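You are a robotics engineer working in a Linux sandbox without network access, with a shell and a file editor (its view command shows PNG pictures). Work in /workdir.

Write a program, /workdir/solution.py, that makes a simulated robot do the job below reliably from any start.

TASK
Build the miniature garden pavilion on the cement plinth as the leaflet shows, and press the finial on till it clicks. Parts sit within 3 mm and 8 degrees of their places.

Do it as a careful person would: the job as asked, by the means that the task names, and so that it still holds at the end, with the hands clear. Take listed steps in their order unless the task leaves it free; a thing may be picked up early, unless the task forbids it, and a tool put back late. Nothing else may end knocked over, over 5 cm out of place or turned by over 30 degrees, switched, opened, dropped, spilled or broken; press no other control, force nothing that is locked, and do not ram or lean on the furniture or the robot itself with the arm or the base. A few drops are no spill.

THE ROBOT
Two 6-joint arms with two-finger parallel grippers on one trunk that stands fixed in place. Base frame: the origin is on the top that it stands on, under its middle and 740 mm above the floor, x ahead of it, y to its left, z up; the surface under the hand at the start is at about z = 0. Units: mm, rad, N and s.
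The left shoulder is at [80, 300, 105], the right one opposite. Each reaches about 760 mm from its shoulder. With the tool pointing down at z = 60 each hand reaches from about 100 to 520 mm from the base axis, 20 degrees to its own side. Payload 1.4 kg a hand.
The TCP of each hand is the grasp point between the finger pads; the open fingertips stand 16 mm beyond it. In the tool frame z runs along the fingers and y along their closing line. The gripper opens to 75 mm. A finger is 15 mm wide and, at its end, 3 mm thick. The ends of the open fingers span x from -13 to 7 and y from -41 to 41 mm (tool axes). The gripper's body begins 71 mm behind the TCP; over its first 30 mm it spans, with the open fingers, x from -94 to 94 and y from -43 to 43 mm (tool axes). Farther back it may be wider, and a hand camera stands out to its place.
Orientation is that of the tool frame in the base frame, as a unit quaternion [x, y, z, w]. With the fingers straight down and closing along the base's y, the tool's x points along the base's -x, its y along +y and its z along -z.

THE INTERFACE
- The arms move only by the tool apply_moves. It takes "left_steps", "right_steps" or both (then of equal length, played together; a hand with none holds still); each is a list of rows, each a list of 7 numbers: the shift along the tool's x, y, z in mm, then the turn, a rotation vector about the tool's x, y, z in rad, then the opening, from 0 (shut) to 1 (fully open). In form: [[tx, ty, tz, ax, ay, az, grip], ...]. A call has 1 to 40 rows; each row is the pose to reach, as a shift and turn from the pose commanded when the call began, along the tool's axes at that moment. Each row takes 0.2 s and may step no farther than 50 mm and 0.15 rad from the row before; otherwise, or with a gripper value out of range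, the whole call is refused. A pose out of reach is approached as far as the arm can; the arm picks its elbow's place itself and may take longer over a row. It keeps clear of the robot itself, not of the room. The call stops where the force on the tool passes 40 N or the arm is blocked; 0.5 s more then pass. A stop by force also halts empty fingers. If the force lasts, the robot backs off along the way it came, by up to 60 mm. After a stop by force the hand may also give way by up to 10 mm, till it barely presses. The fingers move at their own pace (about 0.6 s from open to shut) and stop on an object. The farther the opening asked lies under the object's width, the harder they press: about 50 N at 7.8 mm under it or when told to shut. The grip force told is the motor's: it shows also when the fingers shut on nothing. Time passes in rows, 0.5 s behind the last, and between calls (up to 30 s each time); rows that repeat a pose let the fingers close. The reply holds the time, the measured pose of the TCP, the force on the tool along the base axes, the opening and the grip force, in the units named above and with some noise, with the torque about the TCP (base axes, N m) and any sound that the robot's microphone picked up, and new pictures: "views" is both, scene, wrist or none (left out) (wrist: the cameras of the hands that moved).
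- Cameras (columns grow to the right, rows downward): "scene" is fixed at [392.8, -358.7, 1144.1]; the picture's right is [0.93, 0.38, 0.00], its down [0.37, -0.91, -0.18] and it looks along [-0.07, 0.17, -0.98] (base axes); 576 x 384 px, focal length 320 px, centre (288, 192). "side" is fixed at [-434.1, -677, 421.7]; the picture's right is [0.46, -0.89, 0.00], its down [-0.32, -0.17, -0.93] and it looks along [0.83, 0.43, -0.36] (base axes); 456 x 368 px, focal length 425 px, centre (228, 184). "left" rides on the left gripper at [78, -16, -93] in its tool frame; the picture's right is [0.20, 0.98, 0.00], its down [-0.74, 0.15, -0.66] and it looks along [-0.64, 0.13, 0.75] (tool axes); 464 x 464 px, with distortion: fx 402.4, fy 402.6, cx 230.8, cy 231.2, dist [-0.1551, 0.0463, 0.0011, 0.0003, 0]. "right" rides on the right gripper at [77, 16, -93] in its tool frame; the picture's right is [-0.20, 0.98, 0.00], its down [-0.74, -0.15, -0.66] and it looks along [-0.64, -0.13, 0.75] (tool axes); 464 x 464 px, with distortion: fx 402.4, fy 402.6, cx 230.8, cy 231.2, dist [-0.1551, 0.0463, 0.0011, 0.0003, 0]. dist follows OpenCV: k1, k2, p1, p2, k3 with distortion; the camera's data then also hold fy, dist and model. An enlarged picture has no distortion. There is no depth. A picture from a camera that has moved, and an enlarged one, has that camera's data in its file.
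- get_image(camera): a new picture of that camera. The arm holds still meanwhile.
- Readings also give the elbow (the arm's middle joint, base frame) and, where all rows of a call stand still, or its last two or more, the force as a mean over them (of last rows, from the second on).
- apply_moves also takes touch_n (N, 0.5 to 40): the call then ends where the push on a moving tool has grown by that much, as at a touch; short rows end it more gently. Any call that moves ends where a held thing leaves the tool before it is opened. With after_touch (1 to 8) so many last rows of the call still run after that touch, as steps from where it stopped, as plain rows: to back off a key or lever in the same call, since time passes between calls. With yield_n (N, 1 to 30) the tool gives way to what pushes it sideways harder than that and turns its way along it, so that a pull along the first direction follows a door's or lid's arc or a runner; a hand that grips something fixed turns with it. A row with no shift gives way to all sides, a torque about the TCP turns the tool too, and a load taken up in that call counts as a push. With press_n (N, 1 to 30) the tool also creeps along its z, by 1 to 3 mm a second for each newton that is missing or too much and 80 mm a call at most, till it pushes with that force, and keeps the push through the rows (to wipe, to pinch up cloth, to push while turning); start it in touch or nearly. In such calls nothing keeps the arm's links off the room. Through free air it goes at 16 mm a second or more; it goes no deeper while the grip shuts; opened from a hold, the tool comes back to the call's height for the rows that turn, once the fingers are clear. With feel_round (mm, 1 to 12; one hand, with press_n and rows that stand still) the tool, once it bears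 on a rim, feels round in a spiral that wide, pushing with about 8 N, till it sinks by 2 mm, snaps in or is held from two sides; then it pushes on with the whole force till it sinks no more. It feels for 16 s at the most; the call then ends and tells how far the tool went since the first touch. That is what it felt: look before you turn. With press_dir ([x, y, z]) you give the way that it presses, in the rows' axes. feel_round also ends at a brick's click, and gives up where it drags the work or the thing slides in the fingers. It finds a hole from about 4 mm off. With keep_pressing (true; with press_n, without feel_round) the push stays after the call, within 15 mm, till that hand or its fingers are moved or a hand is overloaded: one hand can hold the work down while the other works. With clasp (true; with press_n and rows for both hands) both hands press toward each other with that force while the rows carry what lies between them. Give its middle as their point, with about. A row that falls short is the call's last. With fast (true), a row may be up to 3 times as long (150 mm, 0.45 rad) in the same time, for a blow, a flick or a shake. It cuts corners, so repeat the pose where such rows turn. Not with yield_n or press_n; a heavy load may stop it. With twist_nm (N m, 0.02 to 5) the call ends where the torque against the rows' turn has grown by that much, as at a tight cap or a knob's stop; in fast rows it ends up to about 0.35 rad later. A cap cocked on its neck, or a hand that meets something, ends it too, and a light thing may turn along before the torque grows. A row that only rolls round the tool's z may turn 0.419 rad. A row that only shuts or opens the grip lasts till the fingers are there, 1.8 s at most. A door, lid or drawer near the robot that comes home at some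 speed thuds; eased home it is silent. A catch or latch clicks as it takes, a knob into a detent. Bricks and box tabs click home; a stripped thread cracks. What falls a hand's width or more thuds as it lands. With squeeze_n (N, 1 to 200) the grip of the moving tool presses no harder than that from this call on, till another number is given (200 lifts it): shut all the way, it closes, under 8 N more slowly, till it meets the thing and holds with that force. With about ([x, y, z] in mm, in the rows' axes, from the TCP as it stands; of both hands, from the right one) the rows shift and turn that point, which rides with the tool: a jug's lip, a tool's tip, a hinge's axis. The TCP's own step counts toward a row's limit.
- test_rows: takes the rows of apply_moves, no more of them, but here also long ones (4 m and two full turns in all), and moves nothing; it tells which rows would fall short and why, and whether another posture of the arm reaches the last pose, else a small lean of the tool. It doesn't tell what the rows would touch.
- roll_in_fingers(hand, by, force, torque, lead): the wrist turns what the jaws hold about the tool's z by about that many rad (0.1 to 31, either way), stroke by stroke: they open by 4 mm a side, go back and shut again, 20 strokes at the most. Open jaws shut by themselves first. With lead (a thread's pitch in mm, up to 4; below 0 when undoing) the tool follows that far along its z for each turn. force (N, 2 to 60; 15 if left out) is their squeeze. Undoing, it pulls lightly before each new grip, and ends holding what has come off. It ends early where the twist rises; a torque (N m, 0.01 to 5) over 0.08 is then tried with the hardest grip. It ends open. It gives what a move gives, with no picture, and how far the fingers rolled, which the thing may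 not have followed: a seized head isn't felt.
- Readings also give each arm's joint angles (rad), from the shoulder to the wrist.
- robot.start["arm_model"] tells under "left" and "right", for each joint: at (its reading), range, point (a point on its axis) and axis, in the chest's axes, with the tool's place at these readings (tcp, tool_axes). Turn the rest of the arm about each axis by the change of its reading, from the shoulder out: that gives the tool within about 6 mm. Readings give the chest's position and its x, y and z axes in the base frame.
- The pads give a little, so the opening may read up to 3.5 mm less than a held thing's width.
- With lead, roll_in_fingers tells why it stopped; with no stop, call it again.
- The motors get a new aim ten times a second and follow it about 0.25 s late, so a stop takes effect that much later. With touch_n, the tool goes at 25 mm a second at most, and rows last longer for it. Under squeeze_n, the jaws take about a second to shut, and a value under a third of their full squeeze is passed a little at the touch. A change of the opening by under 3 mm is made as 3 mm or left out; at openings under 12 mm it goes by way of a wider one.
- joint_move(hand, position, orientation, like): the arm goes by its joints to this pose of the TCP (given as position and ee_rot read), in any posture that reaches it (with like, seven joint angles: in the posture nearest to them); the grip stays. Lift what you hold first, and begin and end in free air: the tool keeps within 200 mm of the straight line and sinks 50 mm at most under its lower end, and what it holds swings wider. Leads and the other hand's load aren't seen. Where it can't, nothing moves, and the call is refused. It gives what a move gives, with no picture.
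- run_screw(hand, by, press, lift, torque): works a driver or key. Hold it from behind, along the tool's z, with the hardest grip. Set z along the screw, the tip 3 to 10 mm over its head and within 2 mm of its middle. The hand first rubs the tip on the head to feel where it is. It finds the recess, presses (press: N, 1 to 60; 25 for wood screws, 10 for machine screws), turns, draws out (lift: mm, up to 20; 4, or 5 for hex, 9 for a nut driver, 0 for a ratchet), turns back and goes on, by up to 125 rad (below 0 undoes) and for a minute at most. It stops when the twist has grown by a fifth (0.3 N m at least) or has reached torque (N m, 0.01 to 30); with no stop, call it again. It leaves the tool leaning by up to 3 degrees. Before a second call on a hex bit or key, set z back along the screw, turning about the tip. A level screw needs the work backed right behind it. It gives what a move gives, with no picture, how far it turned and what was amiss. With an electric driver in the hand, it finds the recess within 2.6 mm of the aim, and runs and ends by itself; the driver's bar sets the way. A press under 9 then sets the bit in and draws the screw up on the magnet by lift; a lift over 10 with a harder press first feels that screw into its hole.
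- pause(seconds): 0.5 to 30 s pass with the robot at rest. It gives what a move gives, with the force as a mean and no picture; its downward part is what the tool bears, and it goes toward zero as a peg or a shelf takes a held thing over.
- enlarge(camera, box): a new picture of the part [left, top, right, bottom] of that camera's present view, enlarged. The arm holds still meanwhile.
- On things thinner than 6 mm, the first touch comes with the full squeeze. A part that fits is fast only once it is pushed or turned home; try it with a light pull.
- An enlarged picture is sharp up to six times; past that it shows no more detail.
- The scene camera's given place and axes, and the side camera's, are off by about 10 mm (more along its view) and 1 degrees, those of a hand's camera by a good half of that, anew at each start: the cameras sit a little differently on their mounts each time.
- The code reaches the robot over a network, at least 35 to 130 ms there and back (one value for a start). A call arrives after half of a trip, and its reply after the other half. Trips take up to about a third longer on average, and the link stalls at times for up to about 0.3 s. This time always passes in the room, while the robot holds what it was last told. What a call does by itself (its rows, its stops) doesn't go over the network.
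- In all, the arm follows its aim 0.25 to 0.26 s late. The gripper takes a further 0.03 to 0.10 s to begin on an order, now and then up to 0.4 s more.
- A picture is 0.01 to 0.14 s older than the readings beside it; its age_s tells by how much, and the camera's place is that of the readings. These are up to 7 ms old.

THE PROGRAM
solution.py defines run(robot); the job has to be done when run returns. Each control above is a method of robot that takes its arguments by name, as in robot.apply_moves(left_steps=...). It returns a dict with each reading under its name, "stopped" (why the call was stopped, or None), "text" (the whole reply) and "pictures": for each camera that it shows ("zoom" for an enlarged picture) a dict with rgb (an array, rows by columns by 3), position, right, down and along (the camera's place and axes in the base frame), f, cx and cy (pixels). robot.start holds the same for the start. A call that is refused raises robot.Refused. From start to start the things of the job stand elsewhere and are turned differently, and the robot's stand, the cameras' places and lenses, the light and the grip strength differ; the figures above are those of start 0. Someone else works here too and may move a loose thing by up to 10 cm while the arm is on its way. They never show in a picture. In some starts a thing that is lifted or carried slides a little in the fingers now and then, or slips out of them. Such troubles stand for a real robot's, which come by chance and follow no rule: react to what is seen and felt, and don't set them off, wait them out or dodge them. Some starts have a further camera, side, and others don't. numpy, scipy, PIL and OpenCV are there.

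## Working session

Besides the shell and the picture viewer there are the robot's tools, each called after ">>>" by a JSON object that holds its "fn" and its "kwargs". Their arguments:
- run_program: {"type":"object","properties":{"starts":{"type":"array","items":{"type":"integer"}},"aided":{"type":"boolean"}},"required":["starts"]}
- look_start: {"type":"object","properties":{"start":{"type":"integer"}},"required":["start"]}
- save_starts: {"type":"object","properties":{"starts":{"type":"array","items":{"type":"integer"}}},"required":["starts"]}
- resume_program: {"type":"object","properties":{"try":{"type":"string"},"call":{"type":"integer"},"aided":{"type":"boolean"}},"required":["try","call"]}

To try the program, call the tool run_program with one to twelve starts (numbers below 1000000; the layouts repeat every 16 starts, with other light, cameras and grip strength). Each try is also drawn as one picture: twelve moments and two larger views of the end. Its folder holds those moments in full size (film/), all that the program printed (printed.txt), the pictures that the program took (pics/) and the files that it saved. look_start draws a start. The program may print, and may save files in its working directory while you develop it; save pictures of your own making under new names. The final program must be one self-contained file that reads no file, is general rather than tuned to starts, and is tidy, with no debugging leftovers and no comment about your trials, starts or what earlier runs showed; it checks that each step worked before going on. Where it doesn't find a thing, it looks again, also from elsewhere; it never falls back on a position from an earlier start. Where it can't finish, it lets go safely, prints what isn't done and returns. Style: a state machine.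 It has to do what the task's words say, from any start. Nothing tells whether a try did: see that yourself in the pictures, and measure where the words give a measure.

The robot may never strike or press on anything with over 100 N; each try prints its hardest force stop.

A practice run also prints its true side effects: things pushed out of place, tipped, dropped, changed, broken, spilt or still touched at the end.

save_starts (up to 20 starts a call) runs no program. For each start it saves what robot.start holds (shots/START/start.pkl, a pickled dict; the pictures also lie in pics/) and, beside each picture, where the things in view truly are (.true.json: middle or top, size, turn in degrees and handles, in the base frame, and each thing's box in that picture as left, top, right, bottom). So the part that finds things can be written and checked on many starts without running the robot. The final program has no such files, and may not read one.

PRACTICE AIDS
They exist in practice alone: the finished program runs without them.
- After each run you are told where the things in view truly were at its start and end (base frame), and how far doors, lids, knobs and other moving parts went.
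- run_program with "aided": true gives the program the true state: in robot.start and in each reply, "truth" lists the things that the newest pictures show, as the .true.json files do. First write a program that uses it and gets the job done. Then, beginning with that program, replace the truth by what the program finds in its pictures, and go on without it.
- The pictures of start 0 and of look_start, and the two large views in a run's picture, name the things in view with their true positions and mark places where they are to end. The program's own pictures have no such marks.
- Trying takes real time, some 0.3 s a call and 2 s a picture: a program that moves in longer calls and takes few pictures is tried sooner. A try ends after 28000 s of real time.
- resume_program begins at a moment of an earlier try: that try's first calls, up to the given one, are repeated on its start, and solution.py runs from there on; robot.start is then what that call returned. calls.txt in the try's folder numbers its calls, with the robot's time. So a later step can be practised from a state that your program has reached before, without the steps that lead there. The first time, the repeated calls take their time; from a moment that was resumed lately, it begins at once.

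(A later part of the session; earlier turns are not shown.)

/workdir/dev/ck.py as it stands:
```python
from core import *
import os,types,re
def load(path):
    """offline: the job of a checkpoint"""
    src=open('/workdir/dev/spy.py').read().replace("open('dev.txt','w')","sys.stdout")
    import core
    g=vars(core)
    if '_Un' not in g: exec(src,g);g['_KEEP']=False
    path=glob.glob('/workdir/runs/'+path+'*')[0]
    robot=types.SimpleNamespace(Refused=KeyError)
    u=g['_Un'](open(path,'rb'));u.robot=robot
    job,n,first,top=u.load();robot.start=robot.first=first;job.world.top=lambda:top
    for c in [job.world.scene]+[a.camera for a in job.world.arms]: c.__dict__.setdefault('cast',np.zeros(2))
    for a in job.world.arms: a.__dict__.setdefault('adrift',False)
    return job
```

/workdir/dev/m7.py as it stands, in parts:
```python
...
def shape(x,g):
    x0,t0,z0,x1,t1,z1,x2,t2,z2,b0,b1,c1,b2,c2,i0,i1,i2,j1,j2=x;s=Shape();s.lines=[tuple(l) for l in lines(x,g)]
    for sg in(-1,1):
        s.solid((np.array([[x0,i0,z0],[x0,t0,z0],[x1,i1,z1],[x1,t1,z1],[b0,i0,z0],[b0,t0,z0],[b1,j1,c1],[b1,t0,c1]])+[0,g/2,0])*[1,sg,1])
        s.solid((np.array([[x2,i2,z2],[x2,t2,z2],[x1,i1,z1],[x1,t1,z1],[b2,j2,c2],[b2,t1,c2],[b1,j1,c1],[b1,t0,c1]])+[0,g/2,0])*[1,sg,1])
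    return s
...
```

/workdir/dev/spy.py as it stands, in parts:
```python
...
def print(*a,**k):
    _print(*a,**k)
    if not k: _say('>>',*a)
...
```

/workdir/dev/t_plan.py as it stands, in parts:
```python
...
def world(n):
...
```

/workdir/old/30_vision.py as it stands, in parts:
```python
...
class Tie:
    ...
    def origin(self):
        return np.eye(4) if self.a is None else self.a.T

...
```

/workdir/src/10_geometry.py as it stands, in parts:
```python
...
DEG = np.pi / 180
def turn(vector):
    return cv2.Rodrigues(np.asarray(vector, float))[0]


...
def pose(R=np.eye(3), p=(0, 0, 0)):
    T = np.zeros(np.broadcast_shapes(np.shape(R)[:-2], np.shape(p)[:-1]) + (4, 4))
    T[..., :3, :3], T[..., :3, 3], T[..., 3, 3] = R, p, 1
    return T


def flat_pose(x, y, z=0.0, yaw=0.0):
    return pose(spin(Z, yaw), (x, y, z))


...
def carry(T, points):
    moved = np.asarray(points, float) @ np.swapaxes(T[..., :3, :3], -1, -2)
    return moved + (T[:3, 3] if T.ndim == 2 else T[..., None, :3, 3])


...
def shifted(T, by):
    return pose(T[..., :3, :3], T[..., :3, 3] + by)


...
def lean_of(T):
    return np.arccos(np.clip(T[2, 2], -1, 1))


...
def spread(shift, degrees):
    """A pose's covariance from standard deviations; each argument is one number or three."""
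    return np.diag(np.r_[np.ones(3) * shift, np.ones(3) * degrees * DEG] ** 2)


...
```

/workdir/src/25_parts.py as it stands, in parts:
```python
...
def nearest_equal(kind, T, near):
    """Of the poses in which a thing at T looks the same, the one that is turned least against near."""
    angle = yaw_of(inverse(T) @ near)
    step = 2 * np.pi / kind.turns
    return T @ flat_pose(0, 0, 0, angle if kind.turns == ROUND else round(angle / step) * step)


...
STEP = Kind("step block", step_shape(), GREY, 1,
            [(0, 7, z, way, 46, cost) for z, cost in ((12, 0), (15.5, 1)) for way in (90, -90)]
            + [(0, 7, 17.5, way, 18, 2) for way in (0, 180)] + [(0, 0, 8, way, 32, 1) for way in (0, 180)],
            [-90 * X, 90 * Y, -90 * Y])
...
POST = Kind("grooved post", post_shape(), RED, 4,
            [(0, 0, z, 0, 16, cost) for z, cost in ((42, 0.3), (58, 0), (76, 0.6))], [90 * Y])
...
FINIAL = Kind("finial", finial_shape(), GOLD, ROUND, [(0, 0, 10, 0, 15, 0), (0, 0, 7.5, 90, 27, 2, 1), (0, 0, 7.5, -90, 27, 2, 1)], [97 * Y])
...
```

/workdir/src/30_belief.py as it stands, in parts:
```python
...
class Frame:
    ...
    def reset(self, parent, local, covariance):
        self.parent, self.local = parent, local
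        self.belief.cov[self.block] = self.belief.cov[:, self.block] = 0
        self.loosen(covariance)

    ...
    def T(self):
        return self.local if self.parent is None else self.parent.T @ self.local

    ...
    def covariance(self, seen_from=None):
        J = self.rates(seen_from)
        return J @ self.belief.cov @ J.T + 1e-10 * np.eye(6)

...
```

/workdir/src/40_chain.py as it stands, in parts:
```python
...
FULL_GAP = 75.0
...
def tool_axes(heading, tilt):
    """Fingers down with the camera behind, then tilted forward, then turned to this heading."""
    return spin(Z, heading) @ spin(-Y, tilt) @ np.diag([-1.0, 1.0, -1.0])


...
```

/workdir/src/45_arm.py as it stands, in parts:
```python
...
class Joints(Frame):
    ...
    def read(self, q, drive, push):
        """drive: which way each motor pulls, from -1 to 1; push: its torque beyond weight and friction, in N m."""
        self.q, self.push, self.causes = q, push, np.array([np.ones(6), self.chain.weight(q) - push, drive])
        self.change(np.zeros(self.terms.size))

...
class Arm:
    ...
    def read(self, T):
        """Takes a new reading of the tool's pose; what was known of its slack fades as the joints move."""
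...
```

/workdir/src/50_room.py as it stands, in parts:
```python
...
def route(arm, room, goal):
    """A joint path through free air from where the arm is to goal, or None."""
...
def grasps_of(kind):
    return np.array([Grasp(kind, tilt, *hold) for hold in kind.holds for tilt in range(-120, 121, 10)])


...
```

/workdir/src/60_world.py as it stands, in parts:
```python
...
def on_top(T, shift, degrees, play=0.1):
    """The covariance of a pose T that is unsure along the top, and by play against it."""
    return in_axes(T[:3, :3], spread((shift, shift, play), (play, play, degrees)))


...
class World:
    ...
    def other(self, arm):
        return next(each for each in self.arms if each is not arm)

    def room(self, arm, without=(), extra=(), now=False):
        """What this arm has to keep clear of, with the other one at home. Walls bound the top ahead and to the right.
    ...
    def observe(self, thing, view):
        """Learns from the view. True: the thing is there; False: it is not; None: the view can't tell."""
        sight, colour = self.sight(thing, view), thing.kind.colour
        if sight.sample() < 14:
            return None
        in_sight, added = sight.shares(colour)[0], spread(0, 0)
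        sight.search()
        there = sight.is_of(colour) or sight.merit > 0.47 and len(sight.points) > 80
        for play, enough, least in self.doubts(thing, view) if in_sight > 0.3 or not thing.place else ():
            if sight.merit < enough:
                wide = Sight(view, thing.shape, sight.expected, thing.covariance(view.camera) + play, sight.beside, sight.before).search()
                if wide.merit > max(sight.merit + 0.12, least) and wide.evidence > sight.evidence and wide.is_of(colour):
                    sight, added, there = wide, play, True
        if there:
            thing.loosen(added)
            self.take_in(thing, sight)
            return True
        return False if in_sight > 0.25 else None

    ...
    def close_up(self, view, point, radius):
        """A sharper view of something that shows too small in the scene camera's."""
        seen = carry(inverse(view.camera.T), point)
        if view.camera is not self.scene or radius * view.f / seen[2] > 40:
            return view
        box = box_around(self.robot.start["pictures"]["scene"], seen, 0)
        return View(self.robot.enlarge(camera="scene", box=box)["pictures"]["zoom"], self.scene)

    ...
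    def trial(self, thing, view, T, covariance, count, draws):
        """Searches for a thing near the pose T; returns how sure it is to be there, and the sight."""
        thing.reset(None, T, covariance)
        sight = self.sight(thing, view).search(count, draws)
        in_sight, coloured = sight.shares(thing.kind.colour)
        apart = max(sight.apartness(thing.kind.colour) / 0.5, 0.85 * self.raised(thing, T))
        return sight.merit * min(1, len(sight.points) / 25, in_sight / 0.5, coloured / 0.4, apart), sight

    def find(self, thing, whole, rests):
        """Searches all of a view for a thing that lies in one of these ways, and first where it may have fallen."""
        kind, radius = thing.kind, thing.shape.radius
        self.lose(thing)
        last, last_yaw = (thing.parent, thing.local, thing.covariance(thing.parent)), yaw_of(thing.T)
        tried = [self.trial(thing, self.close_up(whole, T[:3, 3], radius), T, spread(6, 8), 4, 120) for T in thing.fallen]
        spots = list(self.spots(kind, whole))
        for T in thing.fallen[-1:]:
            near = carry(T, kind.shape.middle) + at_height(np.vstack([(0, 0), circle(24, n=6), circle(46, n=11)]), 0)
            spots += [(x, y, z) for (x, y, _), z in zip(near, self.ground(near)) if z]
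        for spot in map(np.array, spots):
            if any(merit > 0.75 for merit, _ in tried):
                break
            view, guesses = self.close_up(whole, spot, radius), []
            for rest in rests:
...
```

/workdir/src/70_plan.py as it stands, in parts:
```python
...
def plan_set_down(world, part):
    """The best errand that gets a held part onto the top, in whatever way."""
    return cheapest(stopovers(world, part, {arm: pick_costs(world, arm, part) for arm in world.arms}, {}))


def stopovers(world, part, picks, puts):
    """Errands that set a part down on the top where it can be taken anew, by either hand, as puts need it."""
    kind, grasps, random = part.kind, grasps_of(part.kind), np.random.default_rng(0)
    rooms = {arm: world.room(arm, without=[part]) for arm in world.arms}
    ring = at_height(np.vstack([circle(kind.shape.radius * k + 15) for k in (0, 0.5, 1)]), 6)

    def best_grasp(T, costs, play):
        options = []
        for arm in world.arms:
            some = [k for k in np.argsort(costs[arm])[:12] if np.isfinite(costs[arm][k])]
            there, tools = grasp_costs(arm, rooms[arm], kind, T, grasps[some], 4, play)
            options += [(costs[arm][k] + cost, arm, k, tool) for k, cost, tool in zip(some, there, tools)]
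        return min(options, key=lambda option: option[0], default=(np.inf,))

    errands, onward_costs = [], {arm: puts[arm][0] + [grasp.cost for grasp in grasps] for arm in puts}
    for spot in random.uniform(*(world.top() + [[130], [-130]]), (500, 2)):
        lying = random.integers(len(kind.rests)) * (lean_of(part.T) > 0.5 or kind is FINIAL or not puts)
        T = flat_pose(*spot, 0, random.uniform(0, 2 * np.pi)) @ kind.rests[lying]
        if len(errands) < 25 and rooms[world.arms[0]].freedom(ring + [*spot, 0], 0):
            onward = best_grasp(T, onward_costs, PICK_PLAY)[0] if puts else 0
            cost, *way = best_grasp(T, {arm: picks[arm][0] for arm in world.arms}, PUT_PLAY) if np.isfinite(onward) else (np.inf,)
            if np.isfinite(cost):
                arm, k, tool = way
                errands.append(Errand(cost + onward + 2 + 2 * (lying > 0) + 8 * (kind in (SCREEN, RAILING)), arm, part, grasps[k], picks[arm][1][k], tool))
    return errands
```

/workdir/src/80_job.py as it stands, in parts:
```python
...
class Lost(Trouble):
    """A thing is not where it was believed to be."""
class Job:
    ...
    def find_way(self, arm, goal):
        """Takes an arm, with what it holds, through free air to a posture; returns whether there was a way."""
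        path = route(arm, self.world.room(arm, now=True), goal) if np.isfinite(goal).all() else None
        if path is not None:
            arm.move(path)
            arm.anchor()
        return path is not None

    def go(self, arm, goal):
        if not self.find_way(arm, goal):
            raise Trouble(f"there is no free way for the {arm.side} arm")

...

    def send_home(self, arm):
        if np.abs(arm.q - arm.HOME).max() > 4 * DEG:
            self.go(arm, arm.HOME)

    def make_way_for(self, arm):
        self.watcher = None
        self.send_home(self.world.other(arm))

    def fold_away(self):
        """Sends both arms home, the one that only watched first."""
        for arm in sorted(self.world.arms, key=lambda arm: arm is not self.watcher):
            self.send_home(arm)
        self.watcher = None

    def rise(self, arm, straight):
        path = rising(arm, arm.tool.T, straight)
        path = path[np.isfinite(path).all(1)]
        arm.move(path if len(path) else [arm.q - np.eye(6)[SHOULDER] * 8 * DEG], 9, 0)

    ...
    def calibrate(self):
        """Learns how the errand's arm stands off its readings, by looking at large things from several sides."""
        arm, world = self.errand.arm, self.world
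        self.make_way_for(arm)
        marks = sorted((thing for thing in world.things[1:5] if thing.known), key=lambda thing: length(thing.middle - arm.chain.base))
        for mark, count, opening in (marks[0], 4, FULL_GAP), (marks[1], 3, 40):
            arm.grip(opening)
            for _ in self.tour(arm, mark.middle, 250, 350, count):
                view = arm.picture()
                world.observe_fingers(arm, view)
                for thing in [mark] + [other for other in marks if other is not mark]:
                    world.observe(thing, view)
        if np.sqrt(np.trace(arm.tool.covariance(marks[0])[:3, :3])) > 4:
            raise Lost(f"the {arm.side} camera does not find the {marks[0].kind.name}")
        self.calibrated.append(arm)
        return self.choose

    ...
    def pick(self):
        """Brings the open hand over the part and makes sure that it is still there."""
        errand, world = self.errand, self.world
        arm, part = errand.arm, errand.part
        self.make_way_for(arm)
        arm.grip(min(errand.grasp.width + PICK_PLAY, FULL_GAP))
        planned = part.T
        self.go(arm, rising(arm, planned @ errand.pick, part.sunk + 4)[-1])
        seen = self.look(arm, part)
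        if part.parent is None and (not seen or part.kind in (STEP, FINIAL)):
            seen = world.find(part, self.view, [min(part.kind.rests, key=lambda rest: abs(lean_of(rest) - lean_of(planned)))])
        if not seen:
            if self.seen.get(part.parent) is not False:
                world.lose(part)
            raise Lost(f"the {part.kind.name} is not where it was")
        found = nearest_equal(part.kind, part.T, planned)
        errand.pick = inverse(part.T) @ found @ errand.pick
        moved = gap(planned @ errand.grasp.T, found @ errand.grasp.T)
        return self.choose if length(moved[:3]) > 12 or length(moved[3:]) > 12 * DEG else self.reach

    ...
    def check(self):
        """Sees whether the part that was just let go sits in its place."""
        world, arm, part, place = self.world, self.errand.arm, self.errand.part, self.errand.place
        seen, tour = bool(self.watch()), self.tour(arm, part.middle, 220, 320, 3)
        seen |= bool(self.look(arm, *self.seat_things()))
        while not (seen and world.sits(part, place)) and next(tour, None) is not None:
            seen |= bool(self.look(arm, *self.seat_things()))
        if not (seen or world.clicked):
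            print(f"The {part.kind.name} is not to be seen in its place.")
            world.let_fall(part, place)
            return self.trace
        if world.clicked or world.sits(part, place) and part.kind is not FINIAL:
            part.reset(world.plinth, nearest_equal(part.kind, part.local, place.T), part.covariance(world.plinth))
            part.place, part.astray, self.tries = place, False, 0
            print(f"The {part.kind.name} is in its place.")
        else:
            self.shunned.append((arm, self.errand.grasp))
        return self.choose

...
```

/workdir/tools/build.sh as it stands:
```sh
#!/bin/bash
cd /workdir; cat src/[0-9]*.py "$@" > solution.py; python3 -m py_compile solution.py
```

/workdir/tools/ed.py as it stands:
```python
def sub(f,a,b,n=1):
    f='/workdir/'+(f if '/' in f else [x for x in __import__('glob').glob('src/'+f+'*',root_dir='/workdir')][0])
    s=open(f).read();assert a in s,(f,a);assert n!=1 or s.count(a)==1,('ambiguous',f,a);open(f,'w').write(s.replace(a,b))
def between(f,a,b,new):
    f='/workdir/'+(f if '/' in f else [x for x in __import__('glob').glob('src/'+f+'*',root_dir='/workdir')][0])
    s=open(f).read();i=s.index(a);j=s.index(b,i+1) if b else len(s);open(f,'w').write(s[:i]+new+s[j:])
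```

View /workdir/view/m.png

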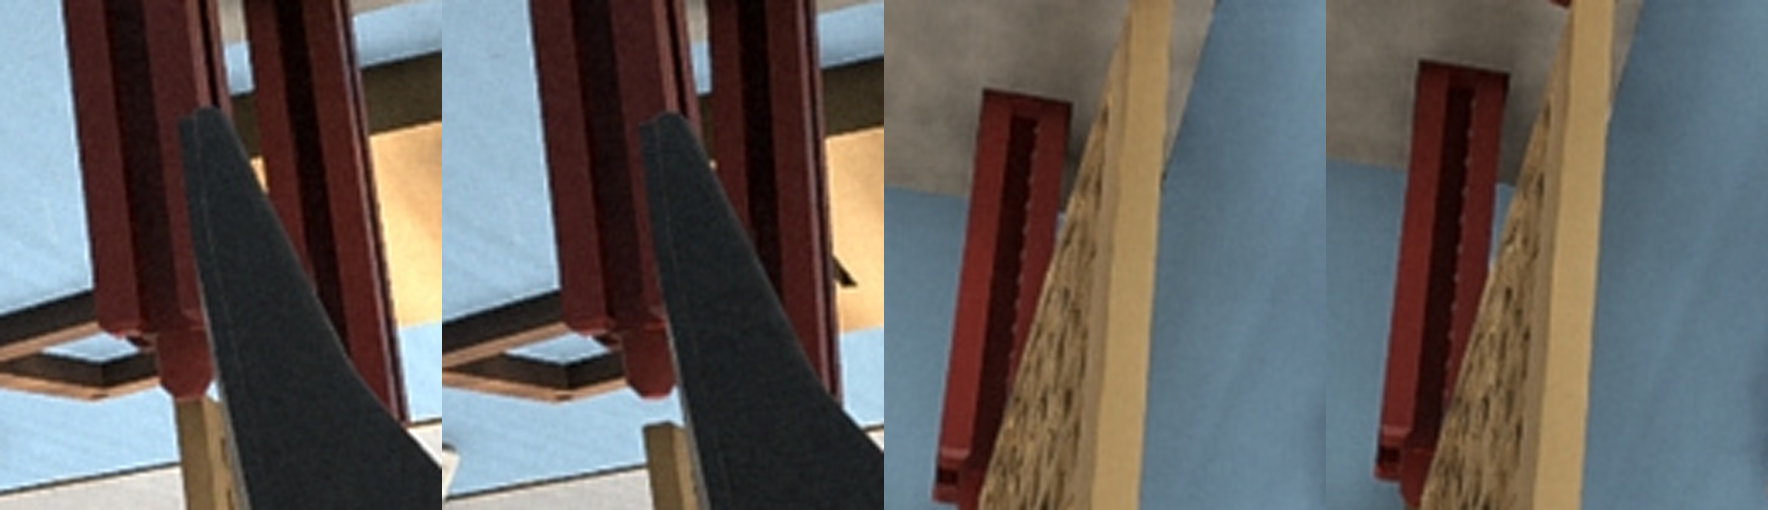

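```bash
cd /workdir/runs; for d in 02[3-9]* 03*; do [ -f $d/dev.txt ] && awk -v d=$d '/errand/{e=$3" "$4} />> [a-z_]+:/{ if(n++<4) print d, "["e"]", $0}' $d/dev.txt | sed 's|  *| |g' | cut -c1-140; done; grep -n "SCREEN = \|RAILING = " -A4 ../src/25_parts.py | head -40; sed -n '/^class Kind/,/^class Place/p' ../src/25_parts.py
```

```text
025_start32 [beam frame] 590 >> pick: the beam frame is not where it was
025_start32 [finial right] 916 >> check: the finial is not to be seen in its place
025_start34 [beam frame] 532 >> check: the beam frame sits 2.9 mm off its place
025_start34 [beam frame] 819 >> withdraw: the beam frame does not go into its place
025_start34 [beam frame] 825 >> survey: there is no free way for the left arm
025_start34 [beam frame] 825 >> survey: there is no free way for the left arm
025_start41 [finial right] 631 >> check: the finial has not clicked on
025_start42 [low railing] 550 >> check: the low railing sits 5.3 mm off its place
025_start42 [low railing] 636 >> check: the low railing sits 4.7 mm off its place
025_start42 [low railing] 653 >> pick: the low railing is not where it was
025_start42 [low railing] 669 >> pick: the low railing is not where it was
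026_start34 [step block] 66 >> pick: the step block is not where it was
026_start34 [finial right] 968 >> check: the finial has not clicked on
026_start34 [finial right] 1123 >> withdraw: the finial does not go into its place
026_start34 [finial right] 1291 >> withdraw: the finial does not go into its place
026_start42 [step block] 70 >> hover: the left arm was stopped: stopped in row 7 (left hand): the held thing left the tool; the commanded po
026_start42 [step block] 72 >> survey: there is no free way for the right arm
026_start42 [step block] 73 >> survey: there is no free way for the right arm
026_start42 [step block] 74 >> survey: there is no free way for the right arm
028_start13 [drum stool] 461 >> withdraw: the drum stool does not go into its place
028_start13 [large roof] 1078 >> grasp: the right arm was stopped: stopped in row 8 (right hand): the held thing left the tool; the commande
028_start42 [low railing] 633 >> post_watcher: the right arm was stopped: stopped in row 12 (right hand): the arm was blocked (forearm on so
028_start42 [low railing] 668 >> post_watcher: the right arm was stopped: stopped in row 11 (right hand): the arm was blocked (forearm on so
029_start48 [grooved post] 473 >> pick: the grooved post is not where it was
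029_start48 [grooved post] 505 >> reach: the fingers do not come to the grooved post
029_start48 [grooved post] 517 >> choose: neither hand can bring the grooved post to its place
029_start48 [grooved post] 528 >> choose: neither hand can bring the grooved post to its place
029_start54 [lattice screen] 481 >> reach: the lattice screen is not at the fingers
029_start54 [lattice screen] 498 >> pick: the lattice screen is not where it was
029_start54 [lattice screen] 527 >> choose: neither hand can bring the lattice screen to its place
029_start54 [lattice screen] 541 >> choose: neither hand can bring the lattice screen to its place
029_start55 [step block] 254 >> withdraw: the step block does not go into its place
029_start55 [step block] 273 >> choose: neither hand can bring the step block to its place
029_start55 [step block] 289 >> choose: neither hand can bring the step block to its place
029_start55 [step block] 306 >> choose: neither hand can bring the step block to its place
030_start48 [large roof] 997 >> pick: the large roof is not where it was
030_start55 [miniature table] 288 >> reach: the fingers do not come to the miniature table
030_start56 [step block] 61 >> pick: the step block is not where it was
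030_start56 [step block] 79 >> pick: the step block is not where it was
030_start62 [grooved post] 468 >> calibrate: there is no free way for the left arm
030_start62 [grooved post] 617 >> reach: the fingers do not come to the grooved post
030_start62 [grooved post] 654 >> recover: row 1 steps farther than a row can; nothing moved
030_start62 [grooved post] 705 >> survey: there is no free way for the left arm
036_start65 [step block] 55 >> bring: the right arm was stopped: stopped in row 1 (right hand): the held thing left the tool; the commanded 
036_start65 [lattice screen] 598 >> withdraw: the lattice screen does not go into its place
036_start65 [lattice screen] 733 >> withdraw: the lattice screen does not go into its place
036_start65 [lattice screen] 888 >> withdraw: the lattice screen does not go into its place
036_start67 [step block] 144 >> pick: the step block is not where it was
036_start67 [drum stool] 310 >> pick: there is no free way for the left arm
036_start67 [drum stool] 312 >> survey: there is no free way for the left arm
036_start67 [drum stool] 312 >> survey: there is no free way for the left arm
036_start78 [step block] 59 >> reach: the step block is not under the fingers
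135:SCREEN = Kind("lattice screen", Shape().block(rectangle(90.4, 4), 0, 70), PINE, 2,
136-              [(x, 0, z, 0, 4, abs(x) / 60 + cost) for x in (-26, 0, 26) for z, cost in ((24, 0.3), (42, 0), (58, 0.2))], [90 * X])
137:RAILING = Kind("low railing", Shape().block(rectangle(90.4, 4), 0, 32), PINE, 2,
138-               [(x, 0, z, 0, 4, abs(x) / 60 + cost) for x in (-26, 0, 26) for z, cost in ((21, 0), (25, 0.3))], [90 * X])
139-FRAME = Kind("beam frame", frame_shape(), BROWN, 4,
140-             [(0, y, z, 0, 17, cost) for y in (-50.5, 50.5) for z, cost in ((6, 0), (8, 0.4), (9.5, 1.5))])
141-LARGE_ROOF = Kind("large roof", large_roof_shape(), ORANGE, 4, [(0, 0, 50, 0, 30, 0), (0, 0, 54, 0, 30, 0.5)])
class Kind:
    """turns: how often it looks the same in a turn about z (ROUND: always).
    holds: where it can be pinched, as the first arguments of Grasp.
    lying: the turns, in degrees, that take it from upright to the other ways in which it lies still."""

    def __init__(self, name, shape, colour, turns, holds=(), lying=()):
        self.name, self.shape, self.colour, self.turns, self.holds = name, shape, colour, turns, holds
        self.rests = [pose(turn(vector * DEG)) for vector in (0 * Z, *lying)]
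        self.rests = [shifted(T, -np.r_[carry(T, shape.middle)[:2], carry(T, shape.corners)[:, 2].min()]) for T in self.rests]

    def equals(self, T):
        return T @ flat_pose(0, 0, 0, np.arange(self.turns) * 2 * np.pi / self.turns)

    def yaws(self, rest, last):
        """The turns on the top that are worth trying in a search, around the last one; the leaflet faces the robot."""
        middle, half = (-90 * DEG, 45) if self is LEAFLET else (last, 180 / self.turns if lean_of(rest) < 0.1 else 180)
        return middle + np.arange(-half, half + 1, 15 if self.shape.radius < 60 else 7.5) * DEG


def nearest_equal(kind, T, near):
    """Of the poses in which a thing at T looks the same, the one that is turned least against near."""
    angle = yaw_of(inverse(T) @ near)
    step = 2 * np.pi / kind.turns
    return T @ flat_pose(0, 0, 0, angle if kind.turns == ROUND else round(angle / step) * step)


ROUND = 24
PLINTH = Kind("plinth", plinth_shape(), GREY, 1)
RACK = Kind("parts holder", Shape().block(rectangle(230, 130), 0, 18), PINE, 2)
LEAFLET = Kind("leaflet", leaflet_shape(), GREY, 1)
STEP = Kind("step block", step_shape(), GREY, 1,
            [(0, 7, z, way, 46, cost) for z, cost in ((12, 0), (15.5, 1)) for way in (90, -90)]
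            + [(0, 7, 17.5, way, 18, 2) for way in (0, 180)] + [(0, 0, 8, way, 32, 1) for way in (0, 180)],
            [-90 * X, 90 * Y, -90 * Y])
STOOL = Kind("drum stool", Shape().lathe([(7.1, 0), (7.85, 0.7), (7.85, 23.6), (7.1, 25)], [1, 2, 3]), GREEN, ROUND,
             [(0, 0, 16, 0, 15.8, 0), (0, 0, 19.5, 0, 15.8, 0.7)], [90 * Y])
TABLE = Kind("miniature table", Shape().lathe([(10, 0), (10, 28), (15.6, 28), (15.6, 37)], [0, 2, 3]), GREY, ROUND,
             [(0, 0, 30, 0, 31.2, 0), (0, 0, 33, 0, 31.2, 0.7)], [79 * Y, 180 * Y])
POST = Kind("grooved post", post_shape(), RED, 4,
            [(0, 0, z, 0, 16, cost) for z, cost in ((42, 0.3), (58, 0), (76, 0.6))], [90 * Y])
SCREEN = Kind("lattice screen", Shape().block(rectangle(90.4, 4), 0, 70), PINE, 2,
              [(x, 0, z, 0, 4, abs(x) / 60 + cost) for x in (-26, 0, 26) for z, cost in ((24, 0.3), (42, 0), (58, 0.2))], [90 * X])
RAILING = Kind("low railing", Shape().block(rectangle(90.4, 4), 0, 32), PINE, 2,
               [(x, 0, z, 0, 4, abs(x) / 60 + cost) for x in (-26, 0, 26) for z, cost in ((21, 0), (25, 0.3))], [90 * X])
FRAME = Kind("beam frame", frame_shape(), BROWN, 4,
             [(0, y, z, 0, 17, cost) for y in (-50.5, 50.5) for z, cost in ((6, 0), (8, 0.4), (9.5, 1.5))])
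LARGE_ROOF = Kind("large roof", large_roof_shape(), ORANGE, 4, [(0, 0, 50, 0, 30, 0), (0, 0, 54, 0, 30, 0.5)])
SMALL_ROOF = Kind("small roof", small_roof_shape(), ORANGE, 4,
                  [(0, 0, z, way, 16, cost) for z, cost in ((32, 0), (35, 0.6)) for way in range(0, 90, 15)])
FINIAL = Kind("finial", finial_shape(), GOLD, ROUND, [(0, 0, 10, 0, 15, 0), (0, 0, 7.5, 90, 27, 2, 1), (0, 0, 7.5, -90, 27, 2, 1)], [97 * Y])


class Place:
```

```bash
cd /workdir; sed -n '/^class Shape/,/^class Balls/p' src/20_shape.py | head -90; grep -n "def tool_axes" -A8 src/*.py
```

```text
class Shape:
    def __init__(self):
        self.solids, self.lines, self.flanks = [], [], []

    def solid(self, *corners):
        self.solids.append(np.vstack(corners).astype(float))
        return self

    def stroke(self, points):
        self.lines += list(zip(points, points[1:]))
        return self

    def rim(self, outline, z):
        return self.stroke(at_height(np.vstack([outline, outline[:1]]), z))

    def loft(self, low, z0, high, z1, foot=True, top=True, sides=True):
        A, B = at_height(low, z0), at_height(high, z1)
        for outline, z in [(low, z0)] * foot + [(high, z1)] * top:
            self.rim(outline, z)
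        self.lines += list(zip(A, B)) * sides
        return self.solid(A, B)

    def block(self, outline, z0, z1, **edges):
        return self.loft(outline, z0, outline, z1, **edges)

    def filler(self, outline, z0, z1):
        return self.block(outline, z0, z1, foot=False, top=False, sides=False)

    def lathe(self, profile, rims):
        """A body turned about z, from (radius, height) pairs; rims: the pairs that show as circles."""
        for (r0, z0), (r1, z1) in zip(profile, profile[1:]):
            if z1 > z0:
                self.solid(at_height(circle(r0, n=16), z0), at_height(circle(r1, n=16), z1))
                self.flanks.append((r0, z0, r1, z1))
        for k in rims:
            self.rim(circle(profile[k][0]), profile[k][1])
        return self

    @cached_property
    def corners(self):
        return np.vstack(self.solids)

    @cached_property
    def middle(self):
        return (self.corners.min(0) + self.corners.max(0)) / 2

    @cached_property
    def radius(self):
        return np.linalg.norm(self.corners - self.middle, axis=1).max()

    @cached_property
    def faces(self):
        """Each solid's face planes."""
        planes = [ConvexHull(corners).equations for corners in self.solids]
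        return [p[np.unique(p.round(3), axis=0, return_index=True)[1]] for p in planes]

    @cached_property
    def _packed(self):
        return np.vstack(self.faces), np.cumsum([0] + [len(f) for f in self.faces[:-1]])

    @cached_property
    def skin(self):
        """Points spread evenly over the surface."""
        random = np.random.default_rng(0)
        tiles = np.vstack([corners[ConvexHull(corners).simplices] for corners in self.solids])
        area = np.linalg.norm(np.cross(tiles[:, 1] - tiles[:, 0], tiles[:, 2] - tiles[:, 0]), axis=1)
        chosen = tiles[random.choice(len(tiles), 300, p=area / area.sum())]
        return np.einsum("nk,nkj->nj", random.dirichlet(np.ones(3), len(chosen)), chosen)

    def edges(self, eye):
        """The fixed edges, and the outlines of round flanks as seen from eye."""
        lines = list(self.lines)
        away, bearing = max(np.hypot(*eye[:2]), 1e-6), np.arctan2(eye[1], eye[0])
        for r0, z0, r1, z1 in self.flanks:
            cosine = (r0 + (r1 - r0) / (z1 - z0) * (eye[2] - z0)) / away
            for side in (-1, 1) if abs(cosine) < 1 else ():
                a = bearing + side * np.arccos(cosine)
                lines.append(([r0 * np.cos(a), r0 * np.sin(a), z0], [r1 * np.cos(a), r1 * np.sin(a), z1]))
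        return np.array(lines, float).reshape(-1, 2, 3)

    def hides(self, points, eye, grow=-0.12):
        planes, first = self._packed
        out = points @ planes[:, :3].T + planes[:, 3] - grow
        rate = (eye - points) @ planes[:, :3].T + 1e-12
        cross = -out / rate
        enter = np.maximum.reduceat(np.where(rate < 0, cross, 0), first, axis=1)
        leave = np.minimum.reduceat(np.where(rate > 0, cross, 1), first, axis=1)
        return (np.maximum(enter, 0) < np.minimum(leave, 1)).any(1)


src/40_chain.py:13:def tool_axes(heading, tilt):
src/40_chain.py-14-    """Fingers down with the camera behind, then tilted forward, then turned to this heading."""
src/40_chain.py-15-    return spin(Z, heading) @ spin(-Y, tilt) @ np.diag([-1.0, 1.0, -1.0])
src/40_chain.py-16-
src/40_chain.py-17-
src/40_chain.py-18-class Chain:
src/40_chain.py-19-    """One upright joint, three that swing in one plane and a wrist whose two axes meet."""
src/40_chain.py-20-
src/40_chain.py-21-    def __init__(self, start, side):
```

```bash
cd /workdir; PYTHONPATH=tools python3 - <<'E'
from ed import *
between('80','    def send_home(self, arm):','    def rise(self','''    def send_home(self, arm):
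        """Folds an arm away; if the other one is in its way, that one goes first."""
        if np.abs(arm.q - arm.HOME).max() > 4 * DEG and not self.find_way(arm, arm.HOME):
            self.go(self.world.other(arm), arm.HOME)
            self.go(arm, arm.HOME)

    def make_way_for(self, arm):
        self.watcher = None
        self.send_home(self.world.other(arm))

    def fold_away(self):
        """Sends both arms home, the one that only watched first."""
        for arm in sorted(self.world.arms, key=lambda arm: arm is not self.watcher):
            self.send_home(arm)
        self.watcher = None

''')
sub('80','''        for mark, count, opening in (marks[0], 4, FULL_GAP), (marks[1], 3, 40):''','''        verdicts = {}
        for mark, count, opening in (marks[0], 4, FULL_GAP), (marks[1], 3, 40):''')
sub('80','''                    world.observe(thing, view)
        if np.sqrt''','''                    if (seen := world.observe(thing, view)) is not None:
                        verdicts[thing] = seen
        if np.sqrt''')
sub('80','''        self.calibrated.append(arm)
        return self.choose''','''        self.calibrated.append(arm)
        return self.choose if all(verdicts.values()) else self.survey''')
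sub('80','''        if part.parent is None and (not seen or part.kind in (STEP, FINIAL)):
            seen = world.find(part, self.view, [min(part.kind.rests, key=lambda rest: abs(lean_of(rest) - lean_of(planned)))])
''','''        if not seen and self.tries < 4 and world.observe(world.plinth, self.view) is False:
            raise Lost("the plinth is not where it was")
        if part.parent is None and (not seen or part.kind in (STEP, FINIAL)):
            rest = min(part.kind.rests, key=lambda rest: abs(lean_of(rest) - lean_of(planned)))
            seen = world.find(part, self.view, [rest], either_way=True)
''')
sub('80','''            part.reset(world.plinth, nearest_equal(part.kind, part.local, place.T), part.covariance(world.plinth))
''','''            if part.kind is POST:
                part.reset(world.plinth, place.T, spread((0.35, 0.35, 0.2), (0.2, 0.2, 1.5)))
            part.reset(world.plinth, nearest_equal(part.kind, part.local, place.T), part.covariance(world.plinth))
''')
sub('60','''if in_sight > 0.3 or not thing.place else ():''','''if not thing.place or in_sight > 0.3 and thing.kind is not POST else ():''')
sub('60','''    def find(self, thing, whole, rests):
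        """Searches all of a view for a thing that lies in one of these ways, and first where it may have fallen."""''','''    def find(self, thing, whole, rests, either_way=False):
        """Searches all of a view for a thing that lies in one of these ways. First it tries where the thing may have
        fallen, and with either_way where it is believed to lie, as it is and turned end for end."""''')
sub('60','''        tried = [self.trial(thing, self.close_up(whole, T[:3, 3], radius), T, spread(6, 8), 4, 120) for T in thing.fallen]
''','''        believed = [thing.T, flat_pose(*thing.middle, np.pi) @ pose(p=-thing.middle) @ thing.T] * either_way
        tried = [self.trial(thing, whole, T, on_top(T, 5, 5, 1), 2, 40) for T in believed]
        tried += [self.trial(thing, self.close_up(whole, T[:3, 3], radius), T, spread(6, 8), 4, 120) for T in thing.fallen]
''')
sub('20','''    def edges(self, eye):''','''    def resting(self, R):
        """The pose in which it is turned by R and touches the level ground, with its middle over the origin."""
        return pose(R, -np.r_[(R @ self.middle)[:2], (self.corners @ R[2]).min()])

    def edges(self, eye):''')
sub('25','''        self.rests = [pose(turn(vector * DEG)) for vector in (0 * Z, *lying)]
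        self.rests = [shifted(T, -np.r_[carry(T, shape.middle)[:2], carry(T, shape.corners)[:, 2].min()]) for T in self.rests]
''','''        self.rests = [shape.resting(turn(vector * DEG)) for vector in (0 * Z, *lying)]
''')
sub('70','''    """Errands that set a part down on the top where it can be taken anew, by either hand, as puts need it."""
    kind, grasps, random = part.kind, grasps_of(part.kind), np.random.default_rng(0)
''','''    """Errands that set a part down on the top where it can be taken anew, by either hand, as puts need it.
    Without puts it may also be set down as it hangs from upright fingers."""
    kind, grasps, random = part.kind, grasps_of(part.kind), np.random.default_rng(0)
    rests = kind.rests + ([] if puts else [kind.shape.resting(tool_axes(0, 0) @ part.local[:3, :3])])
''')
sub('70','''        lying = random.integers(len(kind.rests)) * (lean''','''        lying = random.integers(len(rests)) * (lean''')
sub('70','''@ kind.rests[lying]
        if len(errands)''','''@ rests[lying]
        if len(errands)''')
E
grep -n "def flat_pose" -A6 src/10_geometry.py; cd dev; cat > t_x.py <<'E'
from ck import *
np.set_printoptions(precision=1,suppress=True,linewidth=150)
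j=load('036_start67/ck0300_survey');w=j.world
for a in w.arms[::-1]:
    t=time.time();p=route(a,w.room(a,now=True),a.HOME);print(a.side,p is not None and len(p),time.time()-t)
    if p is not None: a.joints.read(a.HOME,np.zeros(6),np.zeros(6))
j=load('036_start65/ck1303');w=j.world
a=w.arms[0];t=time.time();e=plan_set_down(w,a.held);print(e and (e.cost,e.put[:3,3],lean_of(e.put)/DEG),time.time()-t)
E
python3 t_x.py
```

```text
43:def flat_pose(x, y, z=0.0, yaw=0.0):
44-    return pose(spin(Z, yaw), (x, y, z))
45-
46-
47-def inverse(T):
48-    return pose(T[:3, :3].T, -T[:3, :3].T @ T[:3, 3])
49-
right 68 0.1616649627685547
left 92 0.1754300594329834
(np.float64(16.60107237847164), array([156.9, 452.7,  42.5]), np.float64(70.19127941401794)) 0.45594024658203125
```

```bash
cd /workdir; tools/build.sh dev/spy.py
```

```text
(no output)
```

>>> {"fn": "run_program", "kwargs": {"starts": [68,69,76,79]}}

```text
start 68: the program crashed; ended at 93 s after 49 calls; force stops 0; side effects: none; picture: runs/037_start68/film.png
truly, at the start (base frame, mm): cement plinth middle [283.0, -140.0, 15.0], turned -10.0 degrees; step block middle [170.0, -439.0, 10.0], turned 67.0 degrees; miniature table middle [490.0, -135.0, 19.0], turned -117.0 degrees; drum stool middle [548.0, -135.0, 13.0], turned 106.0 degrees; drum stool middle [588.0, -224.0, 13.0], turned 119.0 degrees; grooved post middle [178.0, 231.0, 56.0], turned -98.0 degrees; grooved post middle [169.0, 171.0, 56.0], turned -98.0 degrees; grooved post middle [161.0, 112.0, 56.0], turned -98.0 degrees; grooved post middle [152.0, 52.0, 56.0], turned -98.0 degrees; low railing middle [222.0, 189.0, 22.0], turned -98.0 degrees; low railing middle [207.0, 80.0, 22.0], turned -98.0 degrees; lattice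 screen middle [256.0, 128.0, 41.0], turned -98.0 degrees; beam frame middle [394.0, 159.0, 6.0], turned 81.0 degrees; large roof middle [325.0, -363.0, 32.0], turned -105.0 degrees; small roof middle [407.0, -534.0, 25.0], turned -158.0 degrees; finial middle [416.0, -206.0, 7.0], turned -64.0 degrees
truly, at the end (base frame, mm): cement plinth middle [283.0, -140.0, 15.0], turned -10.0 degrees; step block middle [170.0, -439.0, 10.0], turned 67.0 degrees; miniature table middle [490.0, -135.0, 19.0], turned -117.0 degrees; drum stool middle [548.0, -135.0, 13.0], turned 106.0 degrees; drum stool middle [588.0, -224.0, 13.0], turned 119.0 degrees; grooved post middle [178.0, 231.0, 56.0], turned -98.0 degrees; grooved post middle [169.0, 171.0, 56.0], turned -98.0 degrees; grooved post middle [161.0, 112.0, 56.0], turned -98.0 degrees; grooved post middle [152.0, 52.0, 56.0], turned -98.0 degrees; low railing middle [222.0, 189.0, 22.0], turned -98.0 degrees; low railing middle [207.0, 80.0, 22.0], turned -98.0 degrees; lattice screen middle [256.0, 128.0, 41.0], turned -98.0 degrees; beam frame middle [394.0, 159.0, 6.0], turned 81.0 degrees; large roof middle [325.0, -363.0, 32.0], turned -105.0 degrees; small roof middle [407.0, -534.0, 25.0], turned -158.0 degrees; finial middle [416.0, -206.0, 7.0], turned -64.0 degrees
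Traceback (most recent call last):
  File "solution.py", line 2507, in run
    try: job.run()
         ~~~~~~~^^
  File "solution.py", line 1855, in run
    state = state()
  File "solution.py", line 2384, in g
    r=f(s,*a,**k)
  File "solution.py", line 2067, in pick
    seen = world.find(part, self.view, [rest], either_way=True)
  File "solution.py", line 2385, in g
    if after: after(s,r,c,*a,**k)
              ~~~~~^^^^^^^^^^^^^^
TypeError: <lambda>() got an unexpected keyword argument 'either_way'

start 69: the program ran to its end; ended at 283 s after 322 calls; force stops 0; side effects: none; picture: runs/037_start69/film.png
truly, at the start (base frame, mm): cement plinth middle [216.0, -103.0, 15.0], turned 172.0 degrees; step block middle [195.0, -351.0, 10.0], turned 146.0 degrees; miniature table middle [260.0, -264.0, 19.0], turned -37.0 degrees; drum stool middle [551.0, -329.0, 13.0], turned -70.0 degrees; drum stool middle [438.0, -425.0, 13.0], turned -128.0 degrees; grooved post middle [154.0, 224.0, 56.0], turned -64.0 degrees; grooved post middle [180.0, 170.0, 56.0], turned -64.0 degrees; grooved post middle [206.0, 116.0, 56.0], turned -64.0 degrees; grooved post middle [232.0, 62.0, 56.0], turned -64.0 degrees; low railing middle [214.0, 214.0, 22.0], turned -64.0 degrees; low railing middle [262.0, 115.0, 22.0], turned -64.0 degrees; lattice screen middle [276.0, 183.0, 41.0], turned -64.0 degrees; beam frame middle [435.0, 146.0, 6.0], turned -112.0 degrees; large roof middle [439.0, -175.0, 32.0], turned -69.0 degrees; small roof middle [269.0, -477.0, 25.0], turned -56.0 degrees; finial middle [302.0, -353.0, 7.0], turned 49.0 degrees
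truly, at the end (base frame, mm): cement plinth middle [216.0, -103.0, 15.0], turned 172.0 degrees; step block middle [195.0, -351.0, 10.0], turned 146.0 degrees; miniature table middle [260.0, -264.0, 19.0], turned -37.0 degrees; drum stool middle [551.0, -329.0, 13.0], turned -70.0 degrees; drum stool middle [438.0, -425.0, 13.0], turned -128.0 degrees; grooved post middle [154.0, 224.0, 56.0], turned -64.0 degrees; grooved post middle [180.0, 170.0, 56.0], turned -64.0 degrees; grooved post middle [206.0, 116.0, 56.0], turned -64.0 degrees; grooved post middle [232.0, 62.0, 56.0], turned -64.0 degrees; low railing middle [214.0, 214.0, 22.0], turned -64.0 degrees; low railing middle [262.0, 115.0, 22.0], turned -64.0 degrees; lattice screen middle [276.0, 183.0, 41.0], turned -64.0 degrees; beam frame middle [435.0, 146.0, 6.0], turned -112.0 degrees; large roof middle [439.0, -175.0, 32.0], turned -69.0 degrees; small roof middle [269.0, -477.0, 25.0], turned -56.0 degrees; finial middle [302.0, -353.0, 7.0], turned 49.0 degrees
choose: neither hand can bring the step block to its place
choose: neither hand can bring the step block to its place
choose: neither hand can bring the step block to its place
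choose: neither hand can bring the step block to its place
choose: neither hand can bring the step block to its place
choose: neither hand can bring the step block to its place
choose: neither hand can bring the step block to its place
Not put in place: step block, drum stool, drum stool, miniature table, grooved post, grooved post, grooved post, grooved post, lattice screen, low railing, low railing, beam frame, large roof, small roof, finial

start 76: the program crashed; ended at 81 s after 46 calls; force stops 0; side effects: none; picture: runs/037_start76/film.png
truly, at the start (base frame, mm): cement plinth middle [406.0, -209.0, 15.0], turned -4.0 degrees; step block middle [255.0, -486.0, 10.0], turned 60.0 degrees; miniature table middle [272.0, -254.0, 19.0], turned -131.0 degrees; drum stool middle [168.0, -619.0, 13.0], turned -43.0 degrees; drum stool middle [177.0, -427.0, 13.0], turned -173.0 degrees; grooved post middle [150.0, 130.0, 56.0], turned -80.0 degrees; grooved post middle [160.0, 71.0, 56.0], turned -80.0 degrees; grooved post middle [171.0, 12.0, 56.0], turned -80.0 degrees; grooved post middle [181.0, -47.0, 56.0], turned -80.0 degrees; low railing middle [205.0, 105.0, 22.0], turned -80.0 degrees; low railing middle [224.0, -4.0, 22.0], turned -80.0 degrees; lattice screen middle [256.0, 58.0, 41.0], turned -80.0 degrees; beam frame middle [434.0, 105.0, 6.0], turned -68.0 degrees; large roof middle [417.0, -410.0, 32.0], turned -88.0 degrees; small roof middle [621.0, -477.0, 25.0], turned -15.0 degrees; finial middle [173.0, -530.0, 7.0], turned -74.0 degrees
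truly, at the end (base frame, mm): cement plinth middle [406.0, -209.0, 15.0], turned -4.0 degrees; step block middle [255.0, -486.0, 10.0], turned 60.0 degrees; miniature table middle [272.0, -254.0, 19.0], turned -131.0 degrees; drum stool middle [168.0, -619.0, 13.0], turned -43.0 degrees; drum stool middle [177.0, -427.0, 13.0], turned -173.0 degrees; grooved post middle [150.0, 130.0, 56.0], turned -80.0 degrees; grooved post middle [160.0, 71.0, 56.0], turned -80.0 degrees; grooved post middle [171.0, 12.0, 56.0], turned -80.0 degrees; grooved post middle [181.0, -47.0, 56.0], turned -80.0 degrees; low railing middle [205.0, 105.0, 22.0], turned -80.0 degrees; low railing middle [224.0, -4.0, 22.0], turned -80.0 degrees; lattice screen middle [256.0, 58.0, 41.0], turned -80.0 degrees; beam frame middle [434.0, 105.0, 6.0], turned -68.0 degrees; large roof middle [417.0, -410.0, 32.0], turned -88.0 degrees; small roof middle [621.0, -477.0, 25.0], turned -15.0 degrees; finial middle [173.0, -530.0, 7.0], turned -74.0 degrees
Traceback (most recent call last):
  File "solution.py", line 2507, in run
    try: job.run()
         ~~~~~~~^^
  File "solution.py", line 1855, in run
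    state = state()
  File "solution.py", line 2384, in g
    r=f(s,*a,**k)
  File "solution.py", line 2067, in pick
    seen = world.find(part, self.view, [rest], either_way=True)
  File "solution.py", line 2385, in g
    if after: after(s,r,c,*a,**k)
              ~~~~~^^^^^^^^^^^^^^
TypeError: <lambda>() got an unexpected keyword argument 'either_way'

start 79: the program crashed; ended at 91 s after 55 calls; force stops 0; side effects: none; picture: runs/037_start79/film.png
truly, at the start (base frame, mm): cement plinth middle [340.0, -181.0, 15.0], turned -97.0 degrees; step block middle [308.0, -413.0, 10.0], turned 32.0 degrees; miniature table middle [507.0, -465.0, 19.0], turned 61.0 degrees; drum stool middle [247.0, -453.0, 13.0], turned 87.0 degrees; drum stool middle [99.0, -469.0, 13.0], turned -64.0 degrees; grooved post middle [239.0, 172.0, 56.0], turned -113.0 degrees; grooved post middle [216.0, 117.0, 56.0], turned -113.0 degrees; grooved post middle [192.0, 61.0, 56.0], turned -113.0 degrees; grooved post middle [169.0, 6.0, 56.0], turned -113.0 degrees; low railing middle [271.0, 120.0, 22.0], turned -113.0 degrees; low railing middle [229.0, 19.0, 22.0], turned -113.0 degrees; lattice screen middle [289.0, 53.0, 41.0], turned -113.0 degrees; beam frame middle [450.0, 23.0, 6.0], turned -92.0 degrees; large roof middle [574.0, -314.0, 32.0], turned 137.0 degrees; small roof middle [380.0, -619.0, 25.0], turned 17.0 degrees; finial middle [305.0, -325.0, 7.0], turned -12.0 degrees
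truly, at the end (base frame, mm): cement plinth middle [340.0, -181.0, 15.0], turned -97.0 degrees; step block middle [308.0, -413.0, 10.0], turned 32.0 degrees; miniature table middle [507.0, -465.0, 19.0], turned 61.0 degrees; drum stool middle [247.0, -453.0, 13.0], turned 87.0 degrees; drum stool middle [99.0, -469.0, 13.0], turned -64.0 degrees; grooved post middle [239.0, 172.0, 56.0], turned -113.0 degrees; grooved post middle [216.0, 117.0, 56.0], turned -113.0 degrees; grooved post middle [192.0, 61.0, 56.0], turned -113.0 degrees; grooved post middle [169.0, 6.0, 56.0], turned -113.0 degrees; low railing middle [271.0, 120.0, 22.0], turned -113.0 degrees; low railing middle [229.0, 19.0, 22.0], turned -113.0 degrees; lattice screen middle [289.0, 53.0, 41.0], turned -113.0 degrees; beam frame middle [450.0, 23.0, 6.0], turned -92.0 degrees; large roof middle [574.0, -314.0, 32.0], turned 137.0 degrees; small roof middle [380.0, -619.0, 25.0], turned 17.0 degrees; finial middle [305.0, -325.0, 7.0], turned -12.0 degrees
Traceback (most recent call last):
  File "solution.py", line 2507, in run
    try: job.run()
         ~~~~~~~^^
  File "solution.py", line 1855, in run
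    state = state()
  File "solution.py", line 2384, in g
    r=f(s,*a,**k)
  File "solution.py", line 2067, in pick
    seen = world.find(part, self.view, [rest], either_way=True)
  File "solution.py", line 2385, in g
    if after: after(s,r,c,*a,**k)
              ~~~~~^^^^^^^^^^^^^^
TypeError: <lambda>() got an unexpected keyword argument 'either_way'
```

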